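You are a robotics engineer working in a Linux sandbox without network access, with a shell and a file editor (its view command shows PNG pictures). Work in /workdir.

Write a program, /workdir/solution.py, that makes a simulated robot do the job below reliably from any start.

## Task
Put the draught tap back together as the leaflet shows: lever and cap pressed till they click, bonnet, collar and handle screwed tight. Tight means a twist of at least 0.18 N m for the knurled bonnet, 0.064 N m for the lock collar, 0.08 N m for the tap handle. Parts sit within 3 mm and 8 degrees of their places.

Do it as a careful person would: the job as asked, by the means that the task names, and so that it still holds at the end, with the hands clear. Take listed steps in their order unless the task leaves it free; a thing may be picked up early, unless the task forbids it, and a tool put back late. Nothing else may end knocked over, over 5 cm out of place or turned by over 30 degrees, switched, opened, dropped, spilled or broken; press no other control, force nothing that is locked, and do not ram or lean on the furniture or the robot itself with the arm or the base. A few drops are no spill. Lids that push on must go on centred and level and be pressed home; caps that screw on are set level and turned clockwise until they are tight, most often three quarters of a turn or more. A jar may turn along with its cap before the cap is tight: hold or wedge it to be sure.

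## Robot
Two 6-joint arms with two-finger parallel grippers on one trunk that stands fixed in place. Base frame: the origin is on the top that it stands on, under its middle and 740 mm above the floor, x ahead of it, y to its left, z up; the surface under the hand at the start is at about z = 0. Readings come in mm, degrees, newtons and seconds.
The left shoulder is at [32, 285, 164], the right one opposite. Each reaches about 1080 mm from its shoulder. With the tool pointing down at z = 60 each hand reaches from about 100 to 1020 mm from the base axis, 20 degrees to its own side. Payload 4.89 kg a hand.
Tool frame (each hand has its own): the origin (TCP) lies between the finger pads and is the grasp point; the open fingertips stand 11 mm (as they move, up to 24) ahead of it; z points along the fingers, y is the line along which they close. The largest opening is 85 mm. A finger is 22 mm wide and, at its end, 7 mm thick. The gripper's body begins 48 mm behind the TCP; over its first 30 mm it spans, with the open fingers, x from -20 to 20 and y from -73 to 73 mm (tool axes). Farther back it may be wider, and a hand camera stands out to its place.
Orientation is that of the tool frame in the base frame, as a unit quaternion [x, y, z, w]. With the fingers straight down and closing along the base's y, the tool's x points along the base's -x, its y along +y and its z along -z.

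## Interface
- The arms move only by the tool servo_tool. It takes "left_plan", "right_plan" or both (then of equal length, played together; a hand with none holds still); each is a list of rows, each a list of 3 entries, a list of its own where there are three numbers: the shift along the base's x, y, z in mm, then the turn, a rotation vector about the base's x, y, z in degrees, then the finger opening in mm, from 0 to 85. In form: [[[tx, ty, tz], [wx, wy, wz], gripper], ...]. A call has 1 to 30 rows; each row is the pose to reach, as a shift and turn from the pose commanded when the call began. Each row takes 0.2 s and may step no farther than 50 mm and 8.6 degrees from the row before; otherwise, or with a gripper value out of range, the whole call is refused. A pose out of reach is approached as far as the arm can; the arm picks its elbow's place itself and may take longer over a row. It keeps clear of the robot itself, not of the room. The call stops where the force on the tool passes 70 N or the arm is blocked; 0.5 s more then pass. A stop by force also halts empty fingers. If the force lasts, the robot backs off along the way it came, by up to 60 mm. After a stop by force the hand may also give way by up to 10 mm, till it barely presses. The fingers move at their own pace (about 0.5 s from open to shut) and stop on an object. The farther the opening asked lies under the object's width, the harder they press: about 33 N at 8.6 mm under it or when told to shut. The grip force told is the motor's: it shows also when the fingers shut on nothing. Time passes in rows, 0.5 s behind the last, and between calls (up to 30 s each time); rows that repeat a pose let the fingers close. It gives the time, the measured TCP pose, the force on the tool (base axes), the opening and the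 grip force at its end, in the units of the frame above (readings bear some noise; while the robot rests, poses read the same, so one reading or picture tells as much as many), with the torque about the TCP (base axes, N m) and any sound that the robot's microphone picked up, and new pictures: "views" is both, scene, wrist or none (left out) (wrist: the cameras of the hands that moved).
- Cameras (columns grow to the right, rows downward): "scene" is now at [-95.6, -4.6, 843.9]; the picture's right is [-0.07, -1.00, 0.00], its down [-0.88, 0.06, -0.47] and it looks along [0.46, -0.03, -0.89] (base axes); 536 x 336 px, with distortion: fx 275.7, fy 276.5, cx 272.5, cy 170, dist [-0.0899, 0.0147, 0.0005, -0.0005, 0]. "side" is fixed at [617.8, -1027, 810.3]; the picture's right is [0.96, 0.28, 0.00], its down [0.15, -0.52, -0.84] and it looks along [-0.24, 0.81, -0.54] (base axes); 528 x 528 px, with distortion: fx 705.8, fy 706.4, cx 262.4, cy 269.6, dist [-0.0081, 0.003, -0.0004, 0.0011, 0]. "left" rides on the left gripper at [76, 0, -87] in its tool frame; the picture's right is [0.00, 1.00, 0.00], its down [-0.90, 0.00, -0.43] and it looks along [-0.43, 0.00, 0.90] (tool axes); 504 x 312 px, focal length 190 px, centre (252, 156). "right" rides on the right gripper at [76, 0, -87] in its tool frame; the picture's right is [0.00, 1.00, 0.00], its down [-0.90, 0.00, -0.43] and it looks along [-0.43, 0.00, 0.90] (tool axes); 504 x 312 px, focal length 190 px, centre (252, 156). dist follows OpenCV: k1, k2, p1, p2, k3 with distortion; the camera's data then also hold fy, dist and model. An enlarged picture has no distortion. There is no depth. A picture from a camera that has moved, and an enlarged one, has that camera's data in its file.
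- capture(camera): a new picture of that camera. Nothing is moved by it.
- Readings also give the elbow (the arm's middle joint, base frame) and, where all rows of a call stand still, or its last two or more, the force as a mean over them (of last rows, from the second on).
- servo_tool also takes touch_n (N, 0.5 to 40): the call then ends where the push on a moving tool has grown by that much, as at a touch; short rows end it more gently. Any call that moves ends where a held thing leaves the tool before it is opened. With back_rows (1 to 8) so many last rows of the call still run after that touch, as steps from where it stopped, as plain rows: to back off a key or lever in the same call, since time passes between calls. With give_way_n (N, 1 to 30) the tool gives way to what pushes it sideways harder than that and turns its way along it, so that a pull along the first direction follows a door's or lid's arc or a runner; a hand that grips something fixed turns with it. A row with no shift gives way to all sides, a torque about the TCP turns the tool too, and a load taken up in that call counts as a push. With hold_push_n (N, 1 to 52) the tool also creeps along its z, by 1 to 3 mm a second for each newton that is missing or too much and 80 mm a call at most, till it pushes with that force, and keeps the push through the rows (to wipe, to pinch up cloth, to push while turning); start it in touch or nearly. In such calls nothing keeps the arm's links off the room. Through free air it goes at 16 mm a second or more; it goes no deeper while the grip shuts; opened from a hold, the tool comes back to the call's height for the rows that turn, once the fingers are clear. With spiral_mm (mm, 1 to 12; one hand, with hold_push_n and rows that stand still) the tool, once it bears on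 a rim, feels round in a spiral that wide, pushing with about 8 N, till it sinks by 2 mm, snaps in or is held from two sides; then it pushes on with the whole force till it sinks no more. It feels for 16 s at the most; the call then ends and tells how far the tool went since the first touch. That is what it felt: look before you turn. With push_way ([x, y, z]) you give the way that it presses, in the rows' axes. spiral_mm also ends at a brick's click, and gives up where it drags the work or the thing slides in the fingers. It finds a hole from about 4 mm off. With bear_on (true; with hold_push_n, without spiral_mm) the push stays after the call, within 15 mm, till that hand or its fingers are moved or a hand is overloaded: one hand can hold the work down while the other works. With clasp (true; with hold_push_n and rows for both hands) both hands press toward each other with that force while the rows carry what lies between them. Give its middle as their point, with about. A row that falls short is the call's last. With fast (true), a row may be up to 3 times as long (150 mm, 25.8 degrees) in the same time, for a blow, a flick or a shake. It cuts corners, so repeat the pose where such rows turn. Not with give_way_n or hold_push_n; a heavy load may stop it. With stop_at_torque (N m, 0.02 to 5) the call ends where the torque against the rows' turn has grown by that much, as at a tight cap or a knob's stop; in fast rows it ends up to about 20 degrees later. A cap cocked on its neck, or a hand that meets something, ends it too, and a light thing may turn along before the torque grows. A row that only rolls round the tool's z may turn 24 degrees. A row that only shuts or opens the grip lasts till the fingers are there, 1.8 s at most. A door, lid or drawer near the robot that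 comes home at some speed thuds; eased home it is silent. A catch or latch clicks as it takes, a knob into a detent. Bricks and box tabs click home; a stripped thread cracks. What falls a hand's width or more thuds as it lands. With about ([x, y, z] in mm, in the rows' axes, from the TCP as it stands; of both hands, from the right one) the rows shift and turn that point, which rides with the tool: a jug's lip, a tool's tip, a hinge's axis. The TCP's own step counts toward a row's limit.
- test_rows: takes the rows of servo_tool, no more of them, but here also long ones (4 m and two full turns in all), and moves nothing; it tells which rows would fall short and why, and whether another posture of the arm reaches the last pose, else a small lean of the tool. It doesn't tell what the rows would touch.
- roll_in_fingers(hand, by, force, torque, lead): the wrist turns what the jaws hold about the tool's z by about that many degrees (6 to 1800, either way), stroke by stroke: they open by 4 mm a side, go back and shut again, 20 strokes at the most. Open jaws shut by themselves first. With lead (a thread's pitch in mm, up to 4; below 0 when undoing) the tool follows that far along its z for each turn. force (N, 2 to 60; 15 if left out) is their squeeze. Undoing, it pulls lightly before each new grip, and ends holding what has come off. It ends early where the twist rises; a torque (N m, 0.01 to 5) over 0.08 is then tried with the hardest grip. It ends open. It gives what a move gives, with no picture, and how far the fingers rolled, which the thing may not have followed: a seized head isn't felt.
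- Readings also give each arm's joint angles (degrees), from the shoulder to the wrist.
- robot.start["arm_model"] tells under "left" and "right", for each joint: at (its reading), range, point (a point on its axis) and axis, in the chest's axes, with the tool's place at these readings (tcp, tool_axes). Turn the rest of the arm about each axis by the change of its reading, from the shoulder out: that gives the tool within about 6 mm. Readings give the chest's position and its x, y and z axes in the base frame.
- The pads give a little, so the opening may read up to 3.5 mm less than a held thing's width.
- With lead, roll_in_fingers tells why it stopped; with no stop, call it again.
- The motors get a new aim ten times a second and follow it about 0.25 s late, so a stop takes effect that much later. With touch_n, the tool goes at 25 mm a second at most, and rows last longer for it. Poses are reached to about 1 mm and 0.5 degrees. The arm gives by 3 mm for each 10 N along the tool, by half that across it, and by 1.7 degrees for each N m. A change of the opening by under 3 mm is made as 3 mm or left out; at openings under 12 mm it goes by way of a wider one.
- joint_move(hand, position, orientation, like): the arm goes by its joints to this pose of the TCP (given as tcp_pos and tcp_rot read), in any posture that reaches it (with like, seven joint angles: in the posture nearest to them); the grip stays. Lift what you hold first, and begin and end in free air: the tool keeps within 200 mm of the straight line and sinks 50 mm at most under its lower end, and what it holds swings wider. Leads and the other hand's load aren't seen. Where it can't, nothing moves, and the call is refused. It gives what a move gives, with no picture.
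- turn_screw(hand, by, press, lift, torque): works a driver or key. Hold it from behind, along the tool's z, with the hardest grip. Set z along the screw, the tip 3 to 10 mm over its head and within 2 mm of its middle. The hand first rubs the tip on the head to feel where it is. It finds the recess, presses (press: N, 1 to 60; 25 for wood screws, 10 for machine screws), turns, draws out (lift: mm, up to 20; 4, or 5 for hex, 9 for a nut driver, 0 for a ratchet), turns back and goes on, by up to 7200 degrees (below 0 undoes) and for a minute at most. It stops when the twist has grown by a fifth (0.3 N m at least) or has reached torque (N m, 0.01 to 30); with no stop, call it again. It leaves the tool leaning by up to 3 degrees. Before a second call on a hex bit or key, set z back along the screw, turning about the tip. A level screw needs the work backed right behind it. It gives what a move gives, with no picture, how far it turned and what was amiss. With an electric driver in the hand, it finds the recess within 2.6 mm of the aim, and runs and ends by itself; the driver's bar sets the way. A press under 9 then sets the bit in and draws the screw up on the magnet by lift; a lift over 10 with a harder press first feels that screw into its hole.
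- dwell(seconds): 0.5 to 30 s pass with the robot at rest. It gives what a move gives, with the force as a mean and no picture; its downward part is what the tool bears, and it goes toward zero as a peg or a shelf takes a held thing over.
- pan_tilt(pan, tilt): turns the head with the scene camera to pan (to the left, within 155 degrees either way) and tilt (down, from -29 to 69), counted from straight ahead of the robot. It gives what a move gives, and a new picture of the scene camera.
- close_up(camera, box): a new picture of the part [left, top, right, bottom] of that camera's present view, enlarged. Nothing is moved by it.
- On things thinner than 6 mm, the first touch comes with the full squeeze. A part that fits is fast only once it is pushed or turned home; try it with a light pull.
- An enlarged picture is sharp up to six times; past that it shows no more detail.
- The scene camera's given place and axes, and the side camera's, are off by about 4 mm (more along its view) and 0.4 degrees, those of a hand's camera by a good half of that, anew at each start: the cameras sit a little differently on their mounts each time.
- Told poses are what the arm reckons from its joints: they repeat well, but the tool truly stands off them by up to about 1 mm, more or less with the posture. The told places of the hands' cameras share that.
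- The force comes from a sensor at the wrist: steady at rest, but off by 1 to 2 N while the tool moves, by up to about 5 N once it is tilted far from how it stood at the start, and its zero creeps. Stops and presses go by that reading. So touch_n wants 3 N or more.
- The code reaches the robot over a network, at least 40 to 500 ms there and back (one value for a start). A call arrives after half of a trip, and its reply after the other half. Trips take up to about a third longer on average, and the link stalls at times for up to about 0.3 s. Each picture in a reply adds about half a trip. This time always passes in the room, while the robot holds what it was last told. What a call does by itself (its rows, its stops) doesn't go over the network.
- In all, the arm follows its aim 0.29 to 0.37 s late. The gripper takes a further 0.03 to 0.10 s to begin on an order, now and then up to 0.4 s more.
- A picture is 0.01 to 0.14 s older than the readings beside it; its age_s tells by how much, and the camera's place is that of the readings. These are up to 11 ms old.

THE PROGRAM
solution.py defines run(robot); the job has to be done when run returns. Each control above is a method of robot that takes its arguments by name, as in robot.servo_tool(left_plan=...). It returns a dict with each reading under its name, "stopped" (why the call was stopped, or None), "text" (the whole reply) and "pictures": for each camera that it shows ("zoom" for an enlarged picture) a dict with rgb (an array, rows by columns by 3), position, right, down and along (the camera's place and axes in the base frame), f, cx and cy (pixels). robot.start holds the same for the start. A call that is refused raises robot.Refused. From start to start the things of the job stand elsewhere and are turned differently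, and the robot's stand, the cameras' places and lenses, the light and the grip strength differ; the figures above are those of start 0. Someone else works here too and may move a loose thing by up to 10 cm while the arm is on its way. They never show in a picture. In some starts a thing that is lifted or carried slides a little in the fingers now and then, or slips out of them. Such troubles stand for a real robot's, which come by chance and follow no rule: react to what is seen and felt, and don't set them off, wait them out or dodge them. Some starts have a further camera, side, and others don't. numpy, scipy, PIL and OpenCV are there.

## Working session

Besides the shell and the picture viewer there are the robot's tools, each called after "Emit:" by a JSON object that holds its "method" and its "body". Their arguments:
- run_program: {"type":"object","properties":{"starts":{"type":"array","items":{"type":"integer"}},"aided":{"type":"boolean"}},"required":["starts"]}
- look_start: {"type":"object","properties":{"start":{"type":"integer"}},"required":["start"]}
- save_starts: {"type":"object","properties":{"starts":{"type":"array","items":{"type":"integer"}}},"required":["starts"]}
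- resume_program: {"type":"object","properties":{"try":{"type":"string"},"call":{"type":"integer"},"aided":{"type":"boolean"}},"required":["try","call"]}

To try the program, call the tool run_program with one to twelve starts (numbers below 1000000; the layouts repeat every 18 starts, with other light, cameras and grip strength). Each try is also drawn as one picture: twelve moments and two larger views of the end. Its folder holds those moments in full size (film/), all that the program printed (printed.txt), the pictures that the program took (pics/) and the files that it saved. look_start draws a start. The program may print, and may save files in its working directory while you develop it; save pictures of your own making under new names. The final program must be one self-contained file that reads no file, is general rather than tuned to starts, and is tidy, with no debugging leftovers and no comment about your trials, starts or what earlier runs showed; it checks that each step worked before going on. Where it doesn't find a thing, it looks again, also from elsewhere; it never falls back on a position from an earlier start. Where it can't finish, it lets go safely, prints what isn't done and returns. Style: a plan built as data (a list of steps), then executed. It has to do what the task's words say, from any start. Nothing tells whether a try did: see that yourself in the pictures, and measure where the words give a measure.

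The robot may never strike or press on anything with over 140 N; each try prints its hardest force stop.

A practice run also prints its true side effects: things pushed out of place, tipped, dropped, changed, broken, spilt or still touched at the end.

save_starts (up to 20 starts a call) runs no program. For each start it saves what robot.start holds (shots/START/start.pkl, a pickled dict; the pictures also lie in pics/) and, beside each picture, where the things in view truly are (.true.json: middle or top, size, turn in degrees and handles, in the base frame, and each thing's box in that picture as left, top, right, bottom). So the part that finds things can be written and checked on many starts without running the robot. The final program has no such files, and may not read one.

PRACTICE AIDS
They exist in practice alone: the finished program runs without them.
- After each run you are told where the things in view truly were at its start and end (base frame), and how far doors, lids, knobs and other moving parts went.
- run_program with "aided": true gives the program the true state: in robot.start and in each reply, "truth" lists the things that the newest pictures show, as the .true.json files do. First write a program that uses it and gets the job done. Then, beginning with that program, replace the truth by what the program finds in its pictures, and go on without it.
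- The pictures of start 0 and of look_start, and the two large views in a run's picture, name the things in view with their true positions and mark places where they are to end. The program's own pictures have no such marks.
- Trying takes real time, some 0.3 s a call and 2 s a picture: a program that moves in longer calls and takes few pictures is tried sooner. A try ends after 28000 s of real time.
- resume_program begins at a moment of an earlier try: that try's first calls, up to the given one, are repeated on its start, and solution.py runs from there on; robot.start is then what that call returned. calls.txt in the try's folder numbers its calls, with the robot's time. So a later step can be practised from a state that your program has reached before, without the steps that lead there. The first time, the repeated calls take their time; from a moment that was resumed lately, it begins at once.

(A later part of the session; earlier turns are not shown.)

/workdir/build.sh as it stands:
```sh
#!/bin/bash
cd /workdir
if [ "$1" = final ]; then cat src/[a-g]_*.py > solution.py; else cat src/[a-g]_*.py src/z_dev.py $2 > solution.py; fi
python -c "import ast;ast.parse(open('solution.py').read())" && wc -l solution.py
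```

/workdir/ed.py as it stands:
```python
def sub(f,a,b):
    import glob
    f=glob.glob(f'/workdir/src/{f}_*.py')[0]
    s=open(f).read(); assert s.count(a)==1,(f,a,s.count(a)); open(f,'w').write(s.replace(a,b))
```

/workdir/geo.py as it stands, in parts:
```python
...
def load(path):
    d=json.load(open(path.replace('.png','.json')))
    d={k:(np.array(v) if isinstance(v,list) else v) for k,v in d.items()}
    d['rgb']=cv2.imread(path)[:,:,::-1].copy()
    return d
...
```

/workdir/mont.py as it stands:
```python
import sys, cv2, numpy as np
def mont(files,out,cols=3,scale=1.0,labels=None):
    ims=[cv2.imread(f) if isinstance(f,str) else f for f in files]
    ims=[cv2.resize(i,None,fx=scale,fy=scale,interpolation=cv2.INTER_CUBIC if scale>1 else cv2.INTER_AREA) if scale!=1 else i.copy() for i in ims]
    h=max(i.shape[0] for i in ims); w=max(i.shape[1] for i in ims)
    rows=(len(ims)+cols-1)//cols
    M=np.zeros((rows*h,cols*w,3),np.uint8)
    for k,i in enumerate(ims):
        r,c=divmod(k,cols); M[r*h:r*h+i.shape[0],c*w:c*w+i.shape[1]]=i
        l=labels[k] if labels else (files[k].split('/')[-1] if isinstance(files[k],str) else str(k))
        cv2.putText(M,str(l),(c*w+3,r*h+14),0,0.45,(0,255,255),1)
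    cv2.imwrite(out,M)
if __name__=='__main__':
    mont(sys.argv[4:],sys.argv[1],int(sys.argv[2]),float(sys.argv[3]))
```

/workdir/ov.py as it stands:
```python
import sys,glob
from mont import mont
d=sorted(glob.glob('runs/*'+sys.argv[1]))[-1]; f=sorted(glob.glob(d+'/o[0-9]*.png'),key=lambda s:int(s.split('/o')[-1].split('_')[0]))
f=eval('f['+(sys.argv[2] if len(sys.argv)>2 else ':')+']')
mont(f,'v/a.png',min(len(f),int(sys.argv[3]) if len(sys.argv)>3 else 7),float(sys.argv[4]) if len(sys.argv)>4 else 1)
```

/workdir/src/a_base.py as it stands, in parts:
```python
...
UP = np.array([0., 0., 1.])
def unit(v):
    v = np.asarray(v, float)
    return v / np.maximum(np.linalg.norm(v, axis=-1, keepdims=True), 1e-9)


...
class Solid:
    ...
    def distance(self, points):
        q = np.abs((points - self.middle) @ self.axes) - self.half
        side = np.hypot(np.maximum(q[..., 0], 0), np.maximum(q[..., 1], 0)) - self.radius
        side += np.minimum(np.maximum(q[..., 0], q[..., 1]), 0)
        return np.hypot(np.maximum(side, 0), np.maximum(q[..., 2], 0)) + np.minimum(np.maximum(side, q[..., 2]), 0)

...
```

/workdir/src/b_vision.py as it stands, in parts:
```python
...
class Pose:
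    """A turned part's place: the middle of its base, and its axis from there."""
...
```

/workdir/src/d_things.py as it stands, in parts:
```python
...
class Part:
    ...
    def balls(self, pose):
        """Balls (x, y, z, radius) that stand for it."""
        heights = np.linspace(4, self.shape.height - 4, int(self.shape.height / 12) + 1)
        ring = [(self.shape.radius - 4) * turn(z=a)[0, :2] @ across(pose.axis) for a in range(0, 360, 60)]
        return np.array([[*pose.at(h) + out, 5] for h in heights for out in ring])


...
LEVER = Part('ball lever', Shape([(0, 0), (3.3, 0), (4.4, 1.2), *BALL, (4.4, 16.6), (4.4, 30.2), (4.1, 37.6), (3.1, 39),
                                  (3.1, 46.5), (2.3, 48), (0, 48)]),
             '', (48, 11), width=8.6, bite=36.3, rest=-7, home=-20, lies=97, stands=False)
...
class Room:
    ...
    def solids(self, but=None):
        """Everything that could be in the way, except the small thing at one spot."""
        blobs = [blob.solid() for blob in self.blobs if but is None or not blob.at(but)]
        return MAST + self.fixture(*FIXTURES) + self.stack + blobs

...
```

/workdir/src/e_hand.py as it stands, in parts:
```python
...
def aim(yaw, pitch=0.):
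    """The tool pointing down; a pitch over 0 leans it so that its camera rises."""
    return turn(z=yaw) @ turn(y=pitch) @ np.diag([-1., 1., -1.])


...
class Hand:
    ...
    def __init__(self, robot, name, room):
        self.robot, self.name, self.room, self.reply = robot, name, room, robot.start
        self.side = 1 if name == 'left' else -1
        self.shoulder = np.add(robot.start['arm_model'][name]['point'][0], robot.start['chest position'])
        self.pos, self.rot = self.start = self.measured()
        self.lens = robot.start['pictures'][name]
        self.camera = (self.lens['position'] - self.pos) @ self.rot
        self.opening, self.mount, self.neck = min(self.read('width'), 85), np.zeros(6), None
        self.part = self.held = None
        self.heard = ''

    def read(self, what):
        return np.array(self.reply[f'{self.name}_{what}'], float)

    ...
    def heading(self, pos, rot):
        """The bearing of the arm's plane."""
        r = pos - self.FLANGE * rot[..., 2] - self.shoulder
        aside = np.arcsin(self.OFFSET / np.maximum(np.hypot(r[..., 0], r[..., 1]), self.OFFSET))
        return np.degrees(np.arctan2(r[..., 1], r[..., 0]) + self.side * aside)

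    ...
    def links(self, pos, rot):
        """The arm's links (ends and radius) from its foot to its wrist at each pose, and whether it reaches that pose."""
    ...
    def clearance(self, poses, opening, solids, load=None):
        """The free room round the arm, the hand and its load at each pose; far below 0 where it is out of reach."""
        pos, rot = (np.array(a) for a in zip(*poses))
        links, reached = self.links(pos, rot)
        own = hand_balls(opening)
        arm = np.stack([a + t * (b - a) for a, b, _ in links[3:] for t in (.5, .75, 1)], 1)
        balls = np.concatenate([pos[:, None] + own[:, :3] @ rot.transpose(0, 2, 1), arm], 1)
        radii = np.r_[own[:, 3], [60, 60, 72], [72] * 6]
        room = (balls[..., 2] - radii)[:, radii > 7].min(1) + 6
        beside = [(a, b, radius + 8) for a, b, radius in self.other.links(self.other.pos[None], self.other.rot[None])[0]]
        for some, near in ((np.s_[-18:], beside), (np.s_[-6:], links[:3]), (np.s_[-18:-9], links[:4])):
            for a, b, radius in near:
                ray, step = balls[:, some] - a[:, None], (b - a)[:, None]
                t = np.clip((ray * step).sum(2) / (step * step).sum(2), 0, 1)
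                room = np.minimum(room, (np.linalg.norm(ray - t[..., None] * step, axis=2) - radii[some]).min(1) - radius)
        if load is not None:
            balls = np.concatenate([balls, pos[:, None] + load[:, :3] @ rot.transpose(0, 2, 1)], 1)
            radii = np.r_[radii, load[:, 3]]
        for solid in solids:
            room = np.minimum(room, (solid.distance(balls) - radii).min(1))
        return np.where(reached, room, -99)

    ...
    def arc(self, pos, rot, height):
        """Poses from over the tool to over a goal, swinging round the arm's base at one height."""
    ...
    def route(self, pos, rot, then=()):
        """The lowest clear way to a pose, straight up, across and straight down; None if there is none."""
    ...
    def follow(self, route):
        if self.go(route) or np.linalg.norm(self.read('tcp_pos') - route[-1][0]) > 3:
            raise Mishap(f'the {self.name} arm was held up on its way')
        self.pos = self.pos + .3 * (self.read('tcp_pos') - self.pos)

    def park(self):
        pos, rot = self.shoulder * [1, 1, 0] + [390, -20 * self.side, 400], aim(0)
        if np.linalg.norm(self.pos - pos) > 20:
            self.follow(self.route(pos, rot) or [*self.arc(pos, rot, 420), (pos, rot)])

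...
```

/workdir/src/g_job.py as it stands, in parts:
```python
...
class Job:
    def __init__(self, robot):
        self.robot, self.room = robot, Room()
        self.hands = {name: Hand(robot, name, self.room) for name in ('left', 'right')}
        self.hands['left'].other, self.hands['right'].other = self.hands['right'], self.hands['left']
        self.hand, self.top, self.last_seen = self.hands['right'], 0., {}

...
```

Emit:
{"method": "run_program", "body": {"starts": [20], "aided": true}}

```text
start 20: the program ran to its end; ended at 44 s after 31 calls; force stops 0; side effects: none; picture: runs/029_start20/film.png
truly, at the start (base frame, mm): ball seat middle [141.0, -116.0, 5.0], turned -34.0 degrees; bearing cup middle [262.0, -139.0, 5.0], turned -28.0 degrees; ball lever middle [204.0, -158.0, 6.0], turned -53.0 degrees; knurled bonnet middle [208.0, 43.0, 9.0], turned 18.0 degrees; lock collar middle [468.0, 68.0, 5.0], turned 57.0 degrees; tap handle middle [396.0, -290.0, 58.0], turned -102.0 degrees; handle cap middle [476.0, -39.0, 10.0], turned 35.0 degrees; tap leaflet middle [623.0, -149.0, 133.0], turned -87.0 degrees; drying board middle [404.0, -256.0, 14.0], turned -102.0 degrees
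truly, at the end (base frame, mm): ball seat middle [141.0, -116.0, 5.0], turned -34.0 degrees; bearing cup middle [262.0, -139.0, 5.0], turned -28.0 degrees; ball lever middle [204.0, -158.0, 6.0], turned -53.0 degrees; knurled bonnet middle [208.0, 43.0, 9.0], turned 18.0 degrees; lock collar middle [468.0, 68.0, 5.0], turned 57.0 degrees; tap handle middle [396.0, -290.0, 58.0], turned -102.0 degrees; handle cap middle [476.0, -39.0, 10.0], turned 35.0 degrees; drying board middle [404.0, -256.0, 14.0], turned -102.0 degrees; tap leaflet middle [623.0, -149.0, 133.0], turned -87.0 degrees
[9 t6] survey {'leaflet': (array([ 528.5, -155.5]), np.float64(3.0)), 'tap': (array([320.5, -31.5]), np.float64(0.0)), 'board': (array([ 400.5, -255.5]), np.float64(78.0))} 13
Done: find the tap.
[31 t44] neck left [325.03 -30.26 119.  ] mount [-0.53 -0.5  -2.34  0.13 -0.32  0.47]
Done: measure the neck with the left hand.
Stopped: the right hand's camera does not show the tap's neck. Not done: measure the neck with the right hand; drop in the ball seat; press in the ball lever; put on the bearing cup; screw on the bonnet; screw on the lock collar; screw on the handle; press on the cap; move the hands clear.
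[31 t44] real 26 s, cpu 3 s
```

```bash
cd /workdir && python - <<'EOF'
from ed import sub
sub('e',"""        beside = [(a, b, radius + 8) for a, b, radius in self.other.links(self.other.pos[None], self.other.rot[None])[0]]
        for some, near in ((np.s_[-18:], beside),""","""        for some, near in ((np.s_[-18:], self.beside),""")
sub('e',"""        self.heard = ''
""","""        self.heard, self.parked = '', self.shoulder * [1, 1, 0] + [390, -20 * self.side, 400]
        self.beside = [(a * [1, -1, 1], b * [1, -1, 1], r + 8) for a, b, r in self.links(self.parked[None], aim(0)[None])[0]]
""")
sub('e',"""        pos, rot = self.shoulder * [1, 1, 0] + [390, -20 * self.side, 400], aim(0)
        if np.linalg.norm(self.pos - pos) > 20:
            self.follow(self.route(pos, rot) or [*self.arc(pos, rot, 420), (pos, rot)])""","""        goal = self.parked, aim(0)
        if np.linalg.norm(self.pos - self.parked) > 20:
            self.follow(self.route(*goal) or [*self.arc(*goal, 420), goal])""")
sub('g',"""        self.hands['left'].other, self.hands['right'].other = self.hands['right'], self.hands['left']
""","")
EOF
./build.sh dev
```

```text
1282 solution.py
```

Emit:
{"method": "run_program", "body": {"starts": [20], "aided": true}}

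```text
start 20: the program ran to its end; ended at 797 s after 435 calls; force stops 0; side effects: none; picture: runs/030_start20/film.png
truly, at the start (base frame, mm): ball seat middle [141.0, -116.0, 5.0], turned -34.0 degrees; bearing cup middle [262.0, -139.0, 5.0], turned -28.0 degrees; ball lever middle [204.0, -158.0, 6.0], turned -53.0 degrees; knurled bonnet middle [208.0, 43.0, 9.0], turned 18.0 degrees; lock collar middle [468.0, 68.0, 5.0], turned 57.0 degrees; tap handle middle [396.0, -290.0, 58.0], turned -102.0 degrees; handle cap middle [476.0, -39.0, 10.0], turned 35.0 degrees; tap leaflet middle [623.0, -149.0, 133.0], turned -87.0 degrees; drying board middle [404.0, -256.0, 14.0], turned -102.0 degrees
truly, at the end (base frame, mm): ball seat middle [325.0, -30.0, 104.0], turned -60.0 degrees; bearing cup middle [325.0, -29.0, 119.0], turned -28.0 degrees; ball lever middle [325.0, -30.0, 122.0], turned 155.0 degrees; knurled bonnet middle [325.0, -30.0, 118.0], turned 158.0 degrees; lock collar middle [325.0, -30.0, 134.0], turned 65.0 degrees; tap handle middle [325.0, -30.0, 187.0], turned 31.0 degrees; handle cap middle [422.0, 162.0, 12.0], turned 31.0 degrees
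-1.   3.1] Tz 0.00 w 19.5 gf 22.6 
[343 t606]   twist 320 False h 14.9 F [ 0.  -0.7  3.8] Tz 0.00 w 19.5 gf 22.8 
[347 t618]   twist 320 False h 13.4 F [-0.3 -0.8  0.6] Tz 0.00 w 19.9 gf 22.8 
[351 t630]   twist 320 False h 11.5 F [ 0.5 -0.7  0.5] Tz 0.00 w 19.1 gf 23.0 
[355 t640]   twist 160 True h 10.8 F [ 2.1  0.6 -0.5] Tz -0.12 w 19.9 gf 22.7 the amount asked; the commanded pose is now the measured one
[359 t646]   twist 4 True h 10.6 F [-0.8 -0.7  0.7] Tz -0.07 w 19.5 gf 22.5 the amount asked; the commanded pose is now the measured one
[364 t650] on_tap -0.5 score 0.59 off [ 0.04 -0.09] slant 0.6
Done: screw on the lock collar.
[367 t654] pick_out handle [ 402.01 -290.56    9.8 ] 28 mid [ 395.26 -289.29   58.96] slant 1.9 yaw -7 score 0.41
[370 t656] pin_down mid [ 396.14 -289.43   57.19] slant 0.0 yaw -59 score 0.42
[374 t666] took right yaw 165 lean 0 [-0.42 -0.   78.91] F [-0.4 -0.2 -1. ] Tz -0.01 w 22.5 gf 23.2
[377 t669] in_fingers shift [-0.45 -0.35  0.83] lean -1.1 score 0.32
[381 t676] set on 24.98 (rest 27.2) off [-0.47  0.17] F [-2.2 -1.9 -0.2] Tz -0.02 w 22.5 gf 22.7
[384 t687]   twist 320 False h 23.8 F [-5.3 -2.7  4.1] Tz -0.01 w 22.5 gf 23.0 
[391 t704]   twist 320 False h 25.2 F [-1.   0.   0.3] Tz 0.01 w 22.9 gf 23.0 
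[395 t716]   twist 320 False h 23.6 F [-0.8 -1.  -0.1] Tz 0.01 w 22.9 gf 23.0 
[399 t728]   twist 320 False h 22.0 F [-1.1  2.   0.1] Tz 0.02 w 23.1 gf 22.7 
[403 t740]   twist 320 False h 21.4 F [-3.4 -1.7  1. ] Tz 0.01 w 22.1 gf 22.8 
[407 t748]   twist 103 True h 20.7 F [-1.6  0.3  0.4] Tz -0.15 w 22.9 gf 22.7 the amount asked; the commanded pose is now the measured one
[412 t755]   twist 2 True h 19.3 F [-0.5 -0.5  0.7] Tz -0.14 w 22.9 gf 22.9 the amount asked; the commanded pose is now the measured one
[417 t761] on_tap -1.92 score 0.43 off [-0.72 -0.17] slant 0.0
Done: screw on the handle.
[420 t766] pick_out cap [476.34 -38.04  -0.2 ] 28 mid [476.37 -38.08   2.53] slant 179.2 yaw 104 score 0.76
[424 t776] pin_down mid [476.51 -39.82   8.55] slant 180.0 yaw 38 score 0.36
[428 t783] took right yaw -90 lean -135 [ 5.18  0.   14.99] F [-1.3  0.5 -2.7] Tz -0.19 w 23.9 gf 22.8
[433 t794] put down [411.8 173.9  58.2]
[434 t796]    ! servo_tool right hand out of reach, approached as far as the arm can: row 8 (row 8: the arm would meet the other arm; short by 6.0 mm and 0.0 degrees)
Stopped: row 1 steps farther than a row can; nothing moved. Not done: press on the cap; move the hands clear.
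[434 t796] real 681 s, cpu 34 s
```

```bash
cd /workdir && cut -c1-170 runs/030_start20/printed.txt | head -90; python ov.py 030_start20 ":" 9 .8
```

```text
[9 t6] survey {'leaflet': (array([ 528.5, -155.5]), np.float64(3.0)), 'tap': (array([320.5, -31.5]), np.float64(0.0)), 'board': (array([ 400.5, -255.5]), np.float64(78.0)
Done: find the tap.
[31 t45] neck left [325.12 -30.19 119.1 ] mount [-0.65 -0.3  -2.53  0.16 -0.27  0.26]
Done: measure the neck with the left hand.
[54 t79] neck right [324.64 -29.79 119.1 ] mount [ 2.96 -1.42  0.4  -0.15 -0.07 -0.2 ]
Done: measure the neck with the right hand.
[57 t83] pick_out ball seat [ 141.25 -114.43   -0.2 ] 28 mid [ 141.18 -116.08    7.09] slant 1.1 yaw 7 score 0.55
[60 t86] pin_down mid [ 141.14 -116.48    4.9 ] slant 0.0 yaw 20 score 0.60
[64 t92] took right yaw 210 lean 0 [-0.32  0.   27.99] F [-0.1 -0.9 -0.7] Tz 0.00 w 17.2 gf 23.0
[67 t95] in_fingers shift [-0.71 -0.12  0.6 ] lean 1.2 score 0.45
[71 t101] set on -4.21 (rest -4.0) off [0.03 0.6 ] F [ 0.1 -0.8  1.3] Tz 0.01 w 17.2 gf 22.6
[76 t106] on_tap 2.26 score 0.51 off [0.16 0.32] slant 0.6
Done: drop in the ball seat.
[79 t109] pick_out ball lever [ 204.87 -152.88   -0.2 ] 28 mid [ 203.35 -157.24    5.22] slant 96.9 yaw -119 score 0.38
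[83 t116] pin_down mid [ 203.42 -157.3     5.27] slant 97.0 yaw -120 score 0.38
[87 t123] took right yaw 60 lean 97 [-30.46   0.    16.04] F [ 0.1 -0.3 -0.4] Tz 0.00 w 8.4 gf 22.8
[92 t134] put down [146.1 -83.2  54.4]
[95 t138] pick_out ball lever [140.37 -79.79  -0.2 ] 28 mid [141.15 -79.56   4.97] slant 96.9 yaw -30 score 0.41
[100 t149] pin_down mid [141.6  -80.08   5.18] slant 97.0 yaw -30 score 0.37
[104 t156] took right yaw -30 lean -45 [17.24 -0.   47.9 ] F [ 0.5  0.6 -3.3] Tz 0.02 w 8.4 gf 23.1
[107 t161] in_fingers shift [0.73 0.07 1.68] lean -0.8 score 0.46
[111 t168] set on -7.95 (rest -7.0) off [0.34 0.42] F [-0.3  0.4  2.5] Tz 0.03 w 8.4 gf 23.0
ball lever: the ball lever did not click; trying again
[120 t191] put down [162.7 -93.6  56. ]
[123 t195] pick_out ball lever [140.12 -80.3   -0.2 ] 28 mid [148.1  -84.57   5.62] slant 96.9 yaw -30 score 0.38
[126 t200] pin_down mid [148.56 -85.17   5.18] slant 97.0 yaw -30 score 0.38
[130 t207] took right yaw -30 lean -45 [17.36 -0.   47.36] F [-0.6  0.5 -3.1] Tz -0.05 w 8.4 gf 22.8
ball lever: the ball lever cannot be brought over the tap; trying again
[135 t216] put down [160.8 -51.7  53.5]
[138 t220] pick_out ball lever [139.77 -39.77  -0.2 ] 28 mid [139.28 -38.95   5.31] slant 96.8 yaw -30 score 0.42
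[141 t226] pin_down mid [139.99 -39.17   5.18] slant 97.0 yaw -30 score 0.38
[145 t233] took right yaw -30 lean -45 [17.81 -0.   48.2 ] F [ 0.4  0.5 -3.3] Tz 0.01 w 8.4 gf 22.9
[148 t238] in_fingers shift [ 4.69 -0.37 -0.02] lean 28.2 score 0.35
[152 t246] set on -11.79 (rest -7.0) off [0.28 0.03] F [-0.2 -0.2  0.2] Tz 0.03 w 8.4 gf 22.9
ball lever: the ball lever did not click; trying again
[160 t266] put down [145.51 -79.63  77.16]
[163 t269] pick_out ball lever [140.  -80.   -0.2] 28 mid [162.53 -79.88   5.52] slant 96.8 yaw 0 score 0.38
[167 t279] pin_down mid [162.44 -80.17   5.57] slant 97.0 yaw -0 score 0.40
[171 t286] took right yaw 180 lean 97 [-30.25   0.    16.27] F [ 0.4  0.1 -0.7] Tz 0.00 w 8.4 gf 23.1
[176 t296] put down [306.4 160.4  54.8]
[183 t311] pick_out ball lever [299.94 160.36  -0.2 ] 28 mid [300.73 160.42   5.06] slant 96.8 yaw -0 score 0.32
[187 t318] pin_down mid [301.32 160.41   5.18] slant 97.0 yaw -0 score 0.36
[191 t325] took left yaw -0 lean -45 [17.44  0.   47.43] F [ 0.1  0.9 -0.2] Tz 0.17 w 8.4 gf 22.8
ball lever: the ball lever cannot be brought over the tap; trying again
[196 t334] put down [324.3 160.4  53.8]
[200 t340] pick_out ball lever [300.02 160.34  -0.2 ] 28 mid [299.46 160.24   5.14] slant 96.9 yaw 0 score 0.34
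[204 t347] pin_down mid [300.05 160.19   5.18] slant 97.0 yaw 0 score 0.36
[208 t354] took left yaw 0 lean -45 [16.86  0.   47.37] F [ 0.1  1.  -0.3] Tz 0.17 w 8.4 gf 23.3
ball lever: the ball lever cannot be brought over the tap; trying again
[213 t363] put down [323.5 160.   53.5]
[217 t370] pick_out ball lever [299.56 160.14  -0.2 ] 28 mid [298.91 160.15   4.67] slant 96.7 yaw -1 score 0.33
[221 t377] pin_down mid [299.51 160.06   5.18] slant 97.0 yaw -1 score 0.36
[225 t384] took left yaw -1 lean -45 [17.51 -0.   47.95] F [0.1 0.6 0. ] Tz 0.14 w 8.4 gf 22.6
[228 t389] in_fingers shift [ 0.07 -0.47  1.49] lean -0.4 score 0.47
[232 t396] set on -8.23 (rest -7.0) off [ 0.28 -0.63] F [-1.   0.5 -1.3] Tz -0.05 w 8.4 gf 22.5
[234 t403]    ! servo_tool heard: snap
[234 t403] pressed -21.56 heard: snap F [-0.9  2.1 11.7] Tz -0.03 w 8.4 gf 23.2
[239 t409] on_tap -0.31 score 0.41 off [ 0.27 -0.21] slant 1.0
Done: press in the ball lever.
[245 t421] pick_out bearing cup [ 260.94 -136.75   -0.2 ] 28 mid [ 261.87 -138.81    5.59] slant 1.3 yaw 79 score 0.52
[248 t424] pin_down mid [ 261.99 -139.13    4.9 ] slant 0.0 yaw 90 score 0.55
[252 t430] took right yaw -90 lean -0 [-0.15  0.   28.4 ] F [ 0.2 -0.2  0.5] Tz -0.02 w 17.2 gf 22.3
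[255 t432] in_fingers shift [-0.79  0.21  1.43] lean 2.0 score 0.46
[259 t442] set on -4.45 (rest -3.0) off [ 0.19 -0.38] F [ 0.2 -0.4  0.4] Tz 0.01 w 16.8 gf 22.7
[264 t447] on_tap 0.69 score 0.44 off [0.32 0.33] slant 2.4
Done: put on the bearing cup.
[267 t450] pick_out bonnet [211.18  43.78  -0.2 ] 28 mid [208.19  43.08   9.12] slant 0.6 yaw -55 score 0.41
[270 t452] pin_down mid [208.15  43.04   9.1 ] slant 0.0 yaw 93 score 0.44
[274 t460] took right yaw -105 lean 0 [-0.6 -0.  25.2] F [-0.6  0.  -0.2] Tz -0.02 w 29.2 gf 23.3
[279 t471] in_fingers shift [-0.72 -0.04  5.38] lean 0.4 score 0.42
[283 t480] set on -3.19 (rest -2.5) off [-0.18 -0.37] F [-0.7 -0.9  0.4] Tz 0.00 w 29.2 gf 23.1
[286 t490]   twist 320 False h -4.8 F [-1.1 -0.9  3. ] Tz 0.02 w 29.2 gf 22.4 
[293 t506]   twist 320 False h -4.8 F [ 0.4 -0.6  0.8] Tz 0.01 w 29.6 gf 23.0 
[297 t518]   twist 320 False h -7.0 F [ 0.4 -0.4  0. ] Tz 0.03 w 30.0 gf 22.9 
[301 t530]   twist 320 False h -7.9 F [ 0.4 -1.5  0.4] Tz 0.03 w 30.0 gf 23.0 
[305 t543]   twist 320 False h -8.9 F [-0.4 -1.1  0.5] Tz 0.11 w 29.6 gf 23.0 
[309 t550]   twist 7 True h -9.2 F [-0.2 -1.9  0.5] Tz -0.18 w 29.6 gf 23.2 the amount asked; the commanded pose is now the measured one
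[313 t555]   twist 9 True h -9.3 F [-0.6 -0.7  1. ] Tz -0.15 w 29.6 gf 22.5 the amount asked; the commanded pose is now the measured one
[318 t560] on_tap -0.6 score 0.54 off [-0.05 -0.18] slant 0.5
Done: screw on the bonnet.
[321 t563] pick_out lock collar [463.72  67.48  -0.2 ] 28 mid [467.71  68.24   6.89] slant 1.7 yaw 55 score 0.58
[324 t566] pin_down mid [467.73  68.06   4.59] slant 0.0 yaw 31 score 0.60
[328 t572] took right yaw 195 lean -0 [ 0.16  0.   25.11] F [-0.2 -0.4 -0.7] Tz -0.02 w 19.5 gf 22.9
[331 t575] in_fingers shift [ 0.04 -0.15 -0.29] lean -0.2 score 0.51
[333 t580] set on 16.39 (rest 16.8) off [ 0.   -0.13] F [ 0.2 -0.5  0.1] Tz -0.01 w 19.5 gf 22.7
[336 t590]   twist 320 False h 15.1 F [-0.6 -1.   3.1] Tz 0.00 w 19.5 gf 22.6 
[343 t606]   twist 320 False h 14.9 F [ 0.  -0.7  3.8] Tz 0.00 w 19.5 gf 22.8 
[347 t618]   twist 320 False h 13.4 F [-0.3 -0.8  0.6] Tz 0.00 w 19.9 gf 22.8 
[351 t630]   twist 320 False h 11.5 F [ 0.5 -0.7  0.5] Tz 0.00 w 19.1 gf 23.0 
[355 t640]   twist 160 True h 10.8 F [ 2.1  0.6 -0.5] Tz -0.12 w 19.9 gf 22.7 the amount asked; the commanded pose is now the measured one
```

View /workdir/v/a.png

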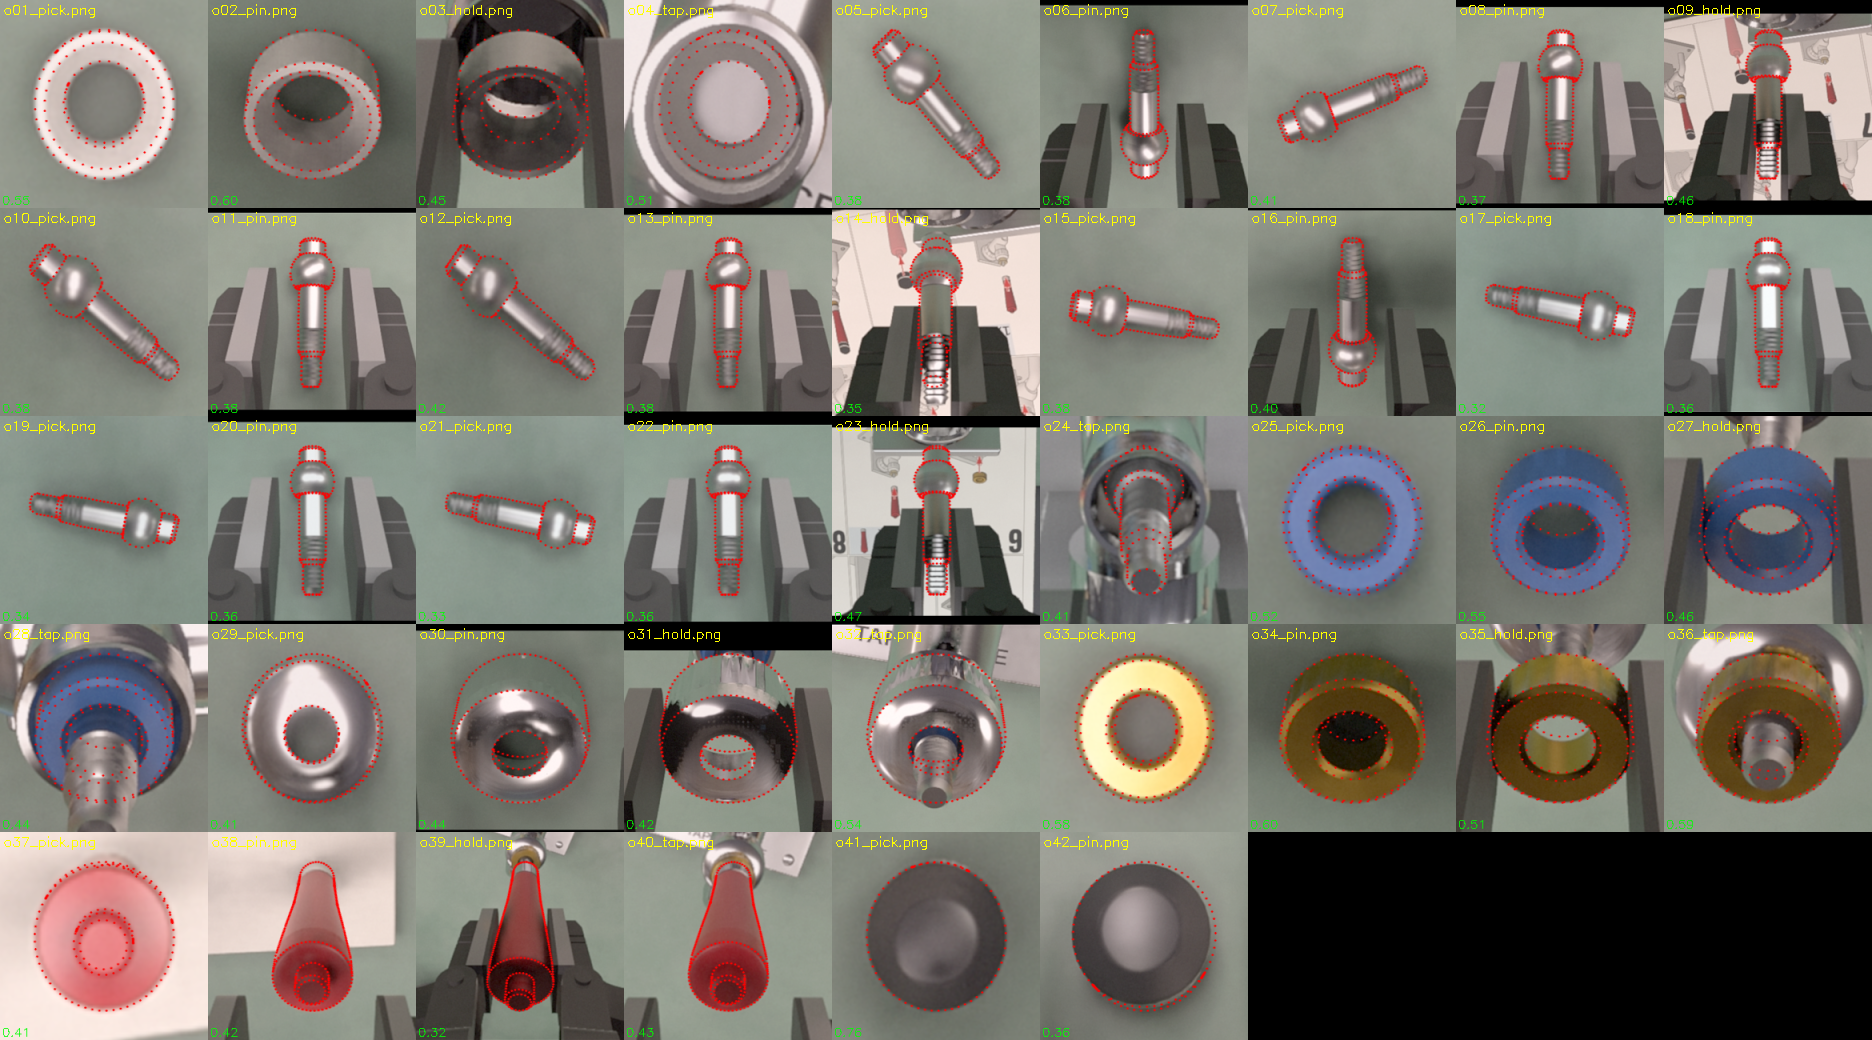

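```bash
cd /workdir && cat > t10.py <<'EOF'
import pickle,sys,glob
for f in 'a_base b_vision c_map d_things e_hand f_sight g_job'.split(): exec(open(f'src/{f}.py').read())
np.set_printoptions(precision=1,suppress=True,linewidth=200)
class R: start=pickle.load(open('shots/2/start.pkl','rb'))
job=Job(R); job.room.places={'leaflet': (np.array([533,-154,0]),3.), 'tap': (np.array([325,-30,0.]),0.), 'board': (np.array([405,-254,0]),78.)}
h=job.hands['left']; h.neck=np.array([325,-30,119.]); h.part=LEVER; h.held=Pose(np.array([17.44,0,47.43]),unit([-1,0,-1])); h.pos,h.rot=np.array([324,160,50.]),aim(0,52)
point=h.neck+8*UP
for wound in range(-150,151,30):
    rot=aim(h.heading(point,aim(0))+wound); rot=Rot.align_vectors([UP],[rot@h.held.axis])[0].as_matrix()@rot; pos=point-rot@h.held.base
    sol=job.room.solids(); load=LEVER.balls(h.held)
    print(wound,h.clearance([(pos+UP*u,rot) for u in (0,30,130)],8.6,sol,load),h.clearance([(pos-28*UP,rot)],8.6,[s for s in sol if s.distance(h.neck-UP)>0]),h.clearance(h.arc(pos,rot,250),8.6,sol,load))
EOF
python t10.py; grep -n close_up runs/030_start20/calls.txt | awk '{printf "%s ", $0}' | cut -c1-900; ls runs/030_start20/pics | grep png | tr '\n' ' '
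```

```text
-150 [ 6.7 36.7 80.7] [19.6] [78.9 77.6 76.2 74.9 73.6 72.4 71.3 70.2 69.3 68.5 67.8 67.4 67.1 67.  67.2 67.5 68.2 69.  70.  71.3 72.6 74.1 75.6 77.  78.4 79.7 80.9 81.8 82.6 82.  80.7 80.  79.8 80.1 80.8 81.8 81.7 80.7]
-120 [ 6.7 36.7 87.8] [19.6] [78.9 77.6 76.4 75.1 73.9 72.8 71.8 70.8 70.  69.3 68.8 68.5 68.4 68.5 68.9 69.5 70.4 71.5 72.8 74.3 75.9 77.6 79.3 80.9 82.5 83.9 83.6 81.8 80.6 80.3 80.6 81.5 82.6 83.8]
-90 [ 6.7 36.7 92.6] [19.6] [78.9 77.7 76.5 75.4 74.3 73.3 72.3 71.5 70.8 70.3 70.  69.8 69.9 70.3 70.9 71.8 73.  74.4 76.  77.8 79.7 81.7 83.6 85.  82.5 81.1 80.6 81.2 82.5 83.8]
-60 [ 6.7 36.7 94. ] [19.6] [78.9 77.9 76.9 75.9 74.9 74.1 73.2 72.5 72.  71.5 71.3 71.2 71.4 71.8 72.4 73.4 74.6 76.1 77.9 79.8 82.  84.1 82.2 81.  81.1 82.3 83.8]
-30 [ 6.7 36.7 88.5] [19.6] [78.9 78.1 77.2 76.4 75.6 74.8 74.1 73.5 72.9 72.6 72.3 72.3 72.4 72.9 73.6 74.5 75.8 77.4 79.2 81.3 81.  82.1 83.8]
0 [ 6.7 36.7 72.4] [19.6] [78.9 78.3 77.7 77.  76.3 75.6 74.9 74.2 73.5 72.8 72.2 71.7 71.2 70.9 70.8 70.9 71.1 71.7 72.4]
30 [ 6.7 36.7 55.2] [19.6] [78.9 78.7 78.4 77.8 77.1 76.1 74.8 73.3 71.4 69.3 66.8 64.1 61.2 58.2 55.2]
60 [ 6.7 36.7 46.5] [19.6] [78.9 79.3 79.4 79.2 78.8 77.9 76.6 74.8 72.5 69.7 66.4 62.8 59.  55.1 51.3 46.5]
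90 [ 6.7 31.7 44.7] [19.6] [78.9 79.6 80.2 80.4 80.4 80.  79.2 78.  76.3 74.1 71.4 68.5 65.3 62.  58.9 55.9 53.3 51.  39.8]
120 [ 6.7 36.7 55.2] [19.6] [78.9 79.9 80.7 81.2 81.6 81.6 81.3 80.7 79.6 78.2 76.4 74.3 71.9 69.4 66.8 64.3 62.  60.  58.3 57.  56.  55.5 55.2]
150 [ 6.7 36.7 63.5] [19.6] [78.9 80.  81.  81.8 82.3 82.7 82.7 82.5 81.9 81.  79.8 78.2 76.4 74.4 72.3 70.2 68.2 66.3 64.8 63.5 62.5 61.9 61.7 61.7 62.  62.7 63.5]
6:6 6.6 s close_up 7:7 6.8 s close_up 8:8 6.9 s close_up 9:9 7.1 s close_up 12:12 13.8 s close_up 16:16 23.8 s close_up 19:19 26.1 s close_up 22:22 30.2 s close_up 25:25 34.3 s close_up 28:28 38.4 s close_up 36:36 55.7 s close_up 39:39 58.1 s close_up 42:42 60.3 s close_up 45:45 64.5 s close_up 48:48 68.6 s close_up 51:51 72.8 s close_up 57:57 83.3 s close_up 60:60 85.9 s close_up 67:67 95.2 s close_up 76:76 105.9 s close_up 79:79 109.4 s close_up 83:83 116.2 s close_up 95:95 137.6 s close_up 100:100 149.1 s close_up 107:107 161.2 s close_up 123:123 195.1 s close_up 126:126 200.2 s close_up 138:138 220.4 s close_up 141:141 225.6 s close_up 148:148 237.6 s close_up 163:163 269.4 s close_up 167:167 279.4 s close_up 183:183 310.9 s close_up 187:187 318.3 s close_up 200:200 340.2 s close_up 204:204 347.3 s close_up 217:217 369.7 s close_up 221:221 376.9 s close_up 228:228 388.7 s close_up 23
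000_left.png 000_right.png 000_scene.png 000_side.png 006_scene.png 007_zoom.png 008_zoom.png 009_zoom.png 010_zoom.png 014_zoom.png 019_zoom.png 023_zoom.png 027_zoom.png 030_zoom.png 034_zoom.png 045_zoom.png 048_zoom.png 051_zoom.png 055_zoom.png 059_zoom.png 062_zoom.png 070_zoom.png 074_zoom.png 082_zoom.png 093_zoom.png 097_zoom.png 102_zoom.png 116_zoom.png 123_zoom.png 131_zoom.png 150_zoom.png 154_zoom.png 167_zoom.png 171_zoom.png 179_zoom.png 196_zoom.png 200_zoom.png 218_zoom.png 223_zoom.png 237_zoom.png 241_zoom.png 255_zoom.png 260_zoom.png 267_zoom.png 279_zoom.png 286_zoom.png 289_zoom.png 296_zoom.png 306_zoom.png 309_zoom.png 312_zoom.png 322_zoom.png 364_zoom.png 367_zoom.png 370_zoom.png 377_zoom.png 413_zoom.png 416_zoom.png 419_zoom.png 426_zoom.png 469_zoom.png 472_zoom.png 476_zoom.png 
```

```bash
cd /workdir && python mont.py v/a.png 3 .8 runs/030_start20/pics/{123,179,279}_zoom.png
```

```text
(no output)
```

View /workdir/v/a.png

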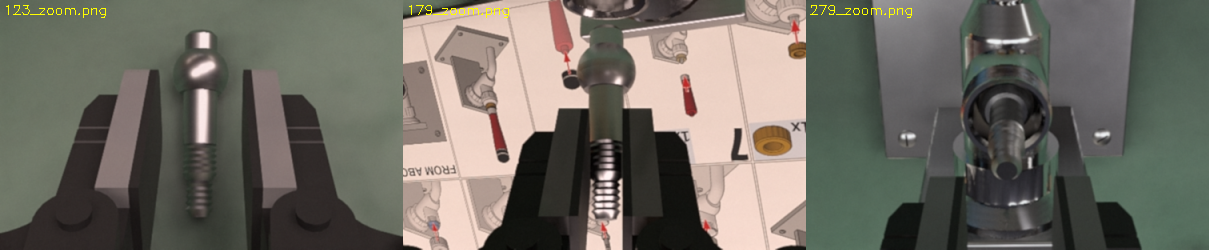

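```bash
cd /workdir && python mont.py v/a.png 3 1.25 runs/030_start20/pics/{131,179,267}_zoom.png
```

```text
(no output)
```

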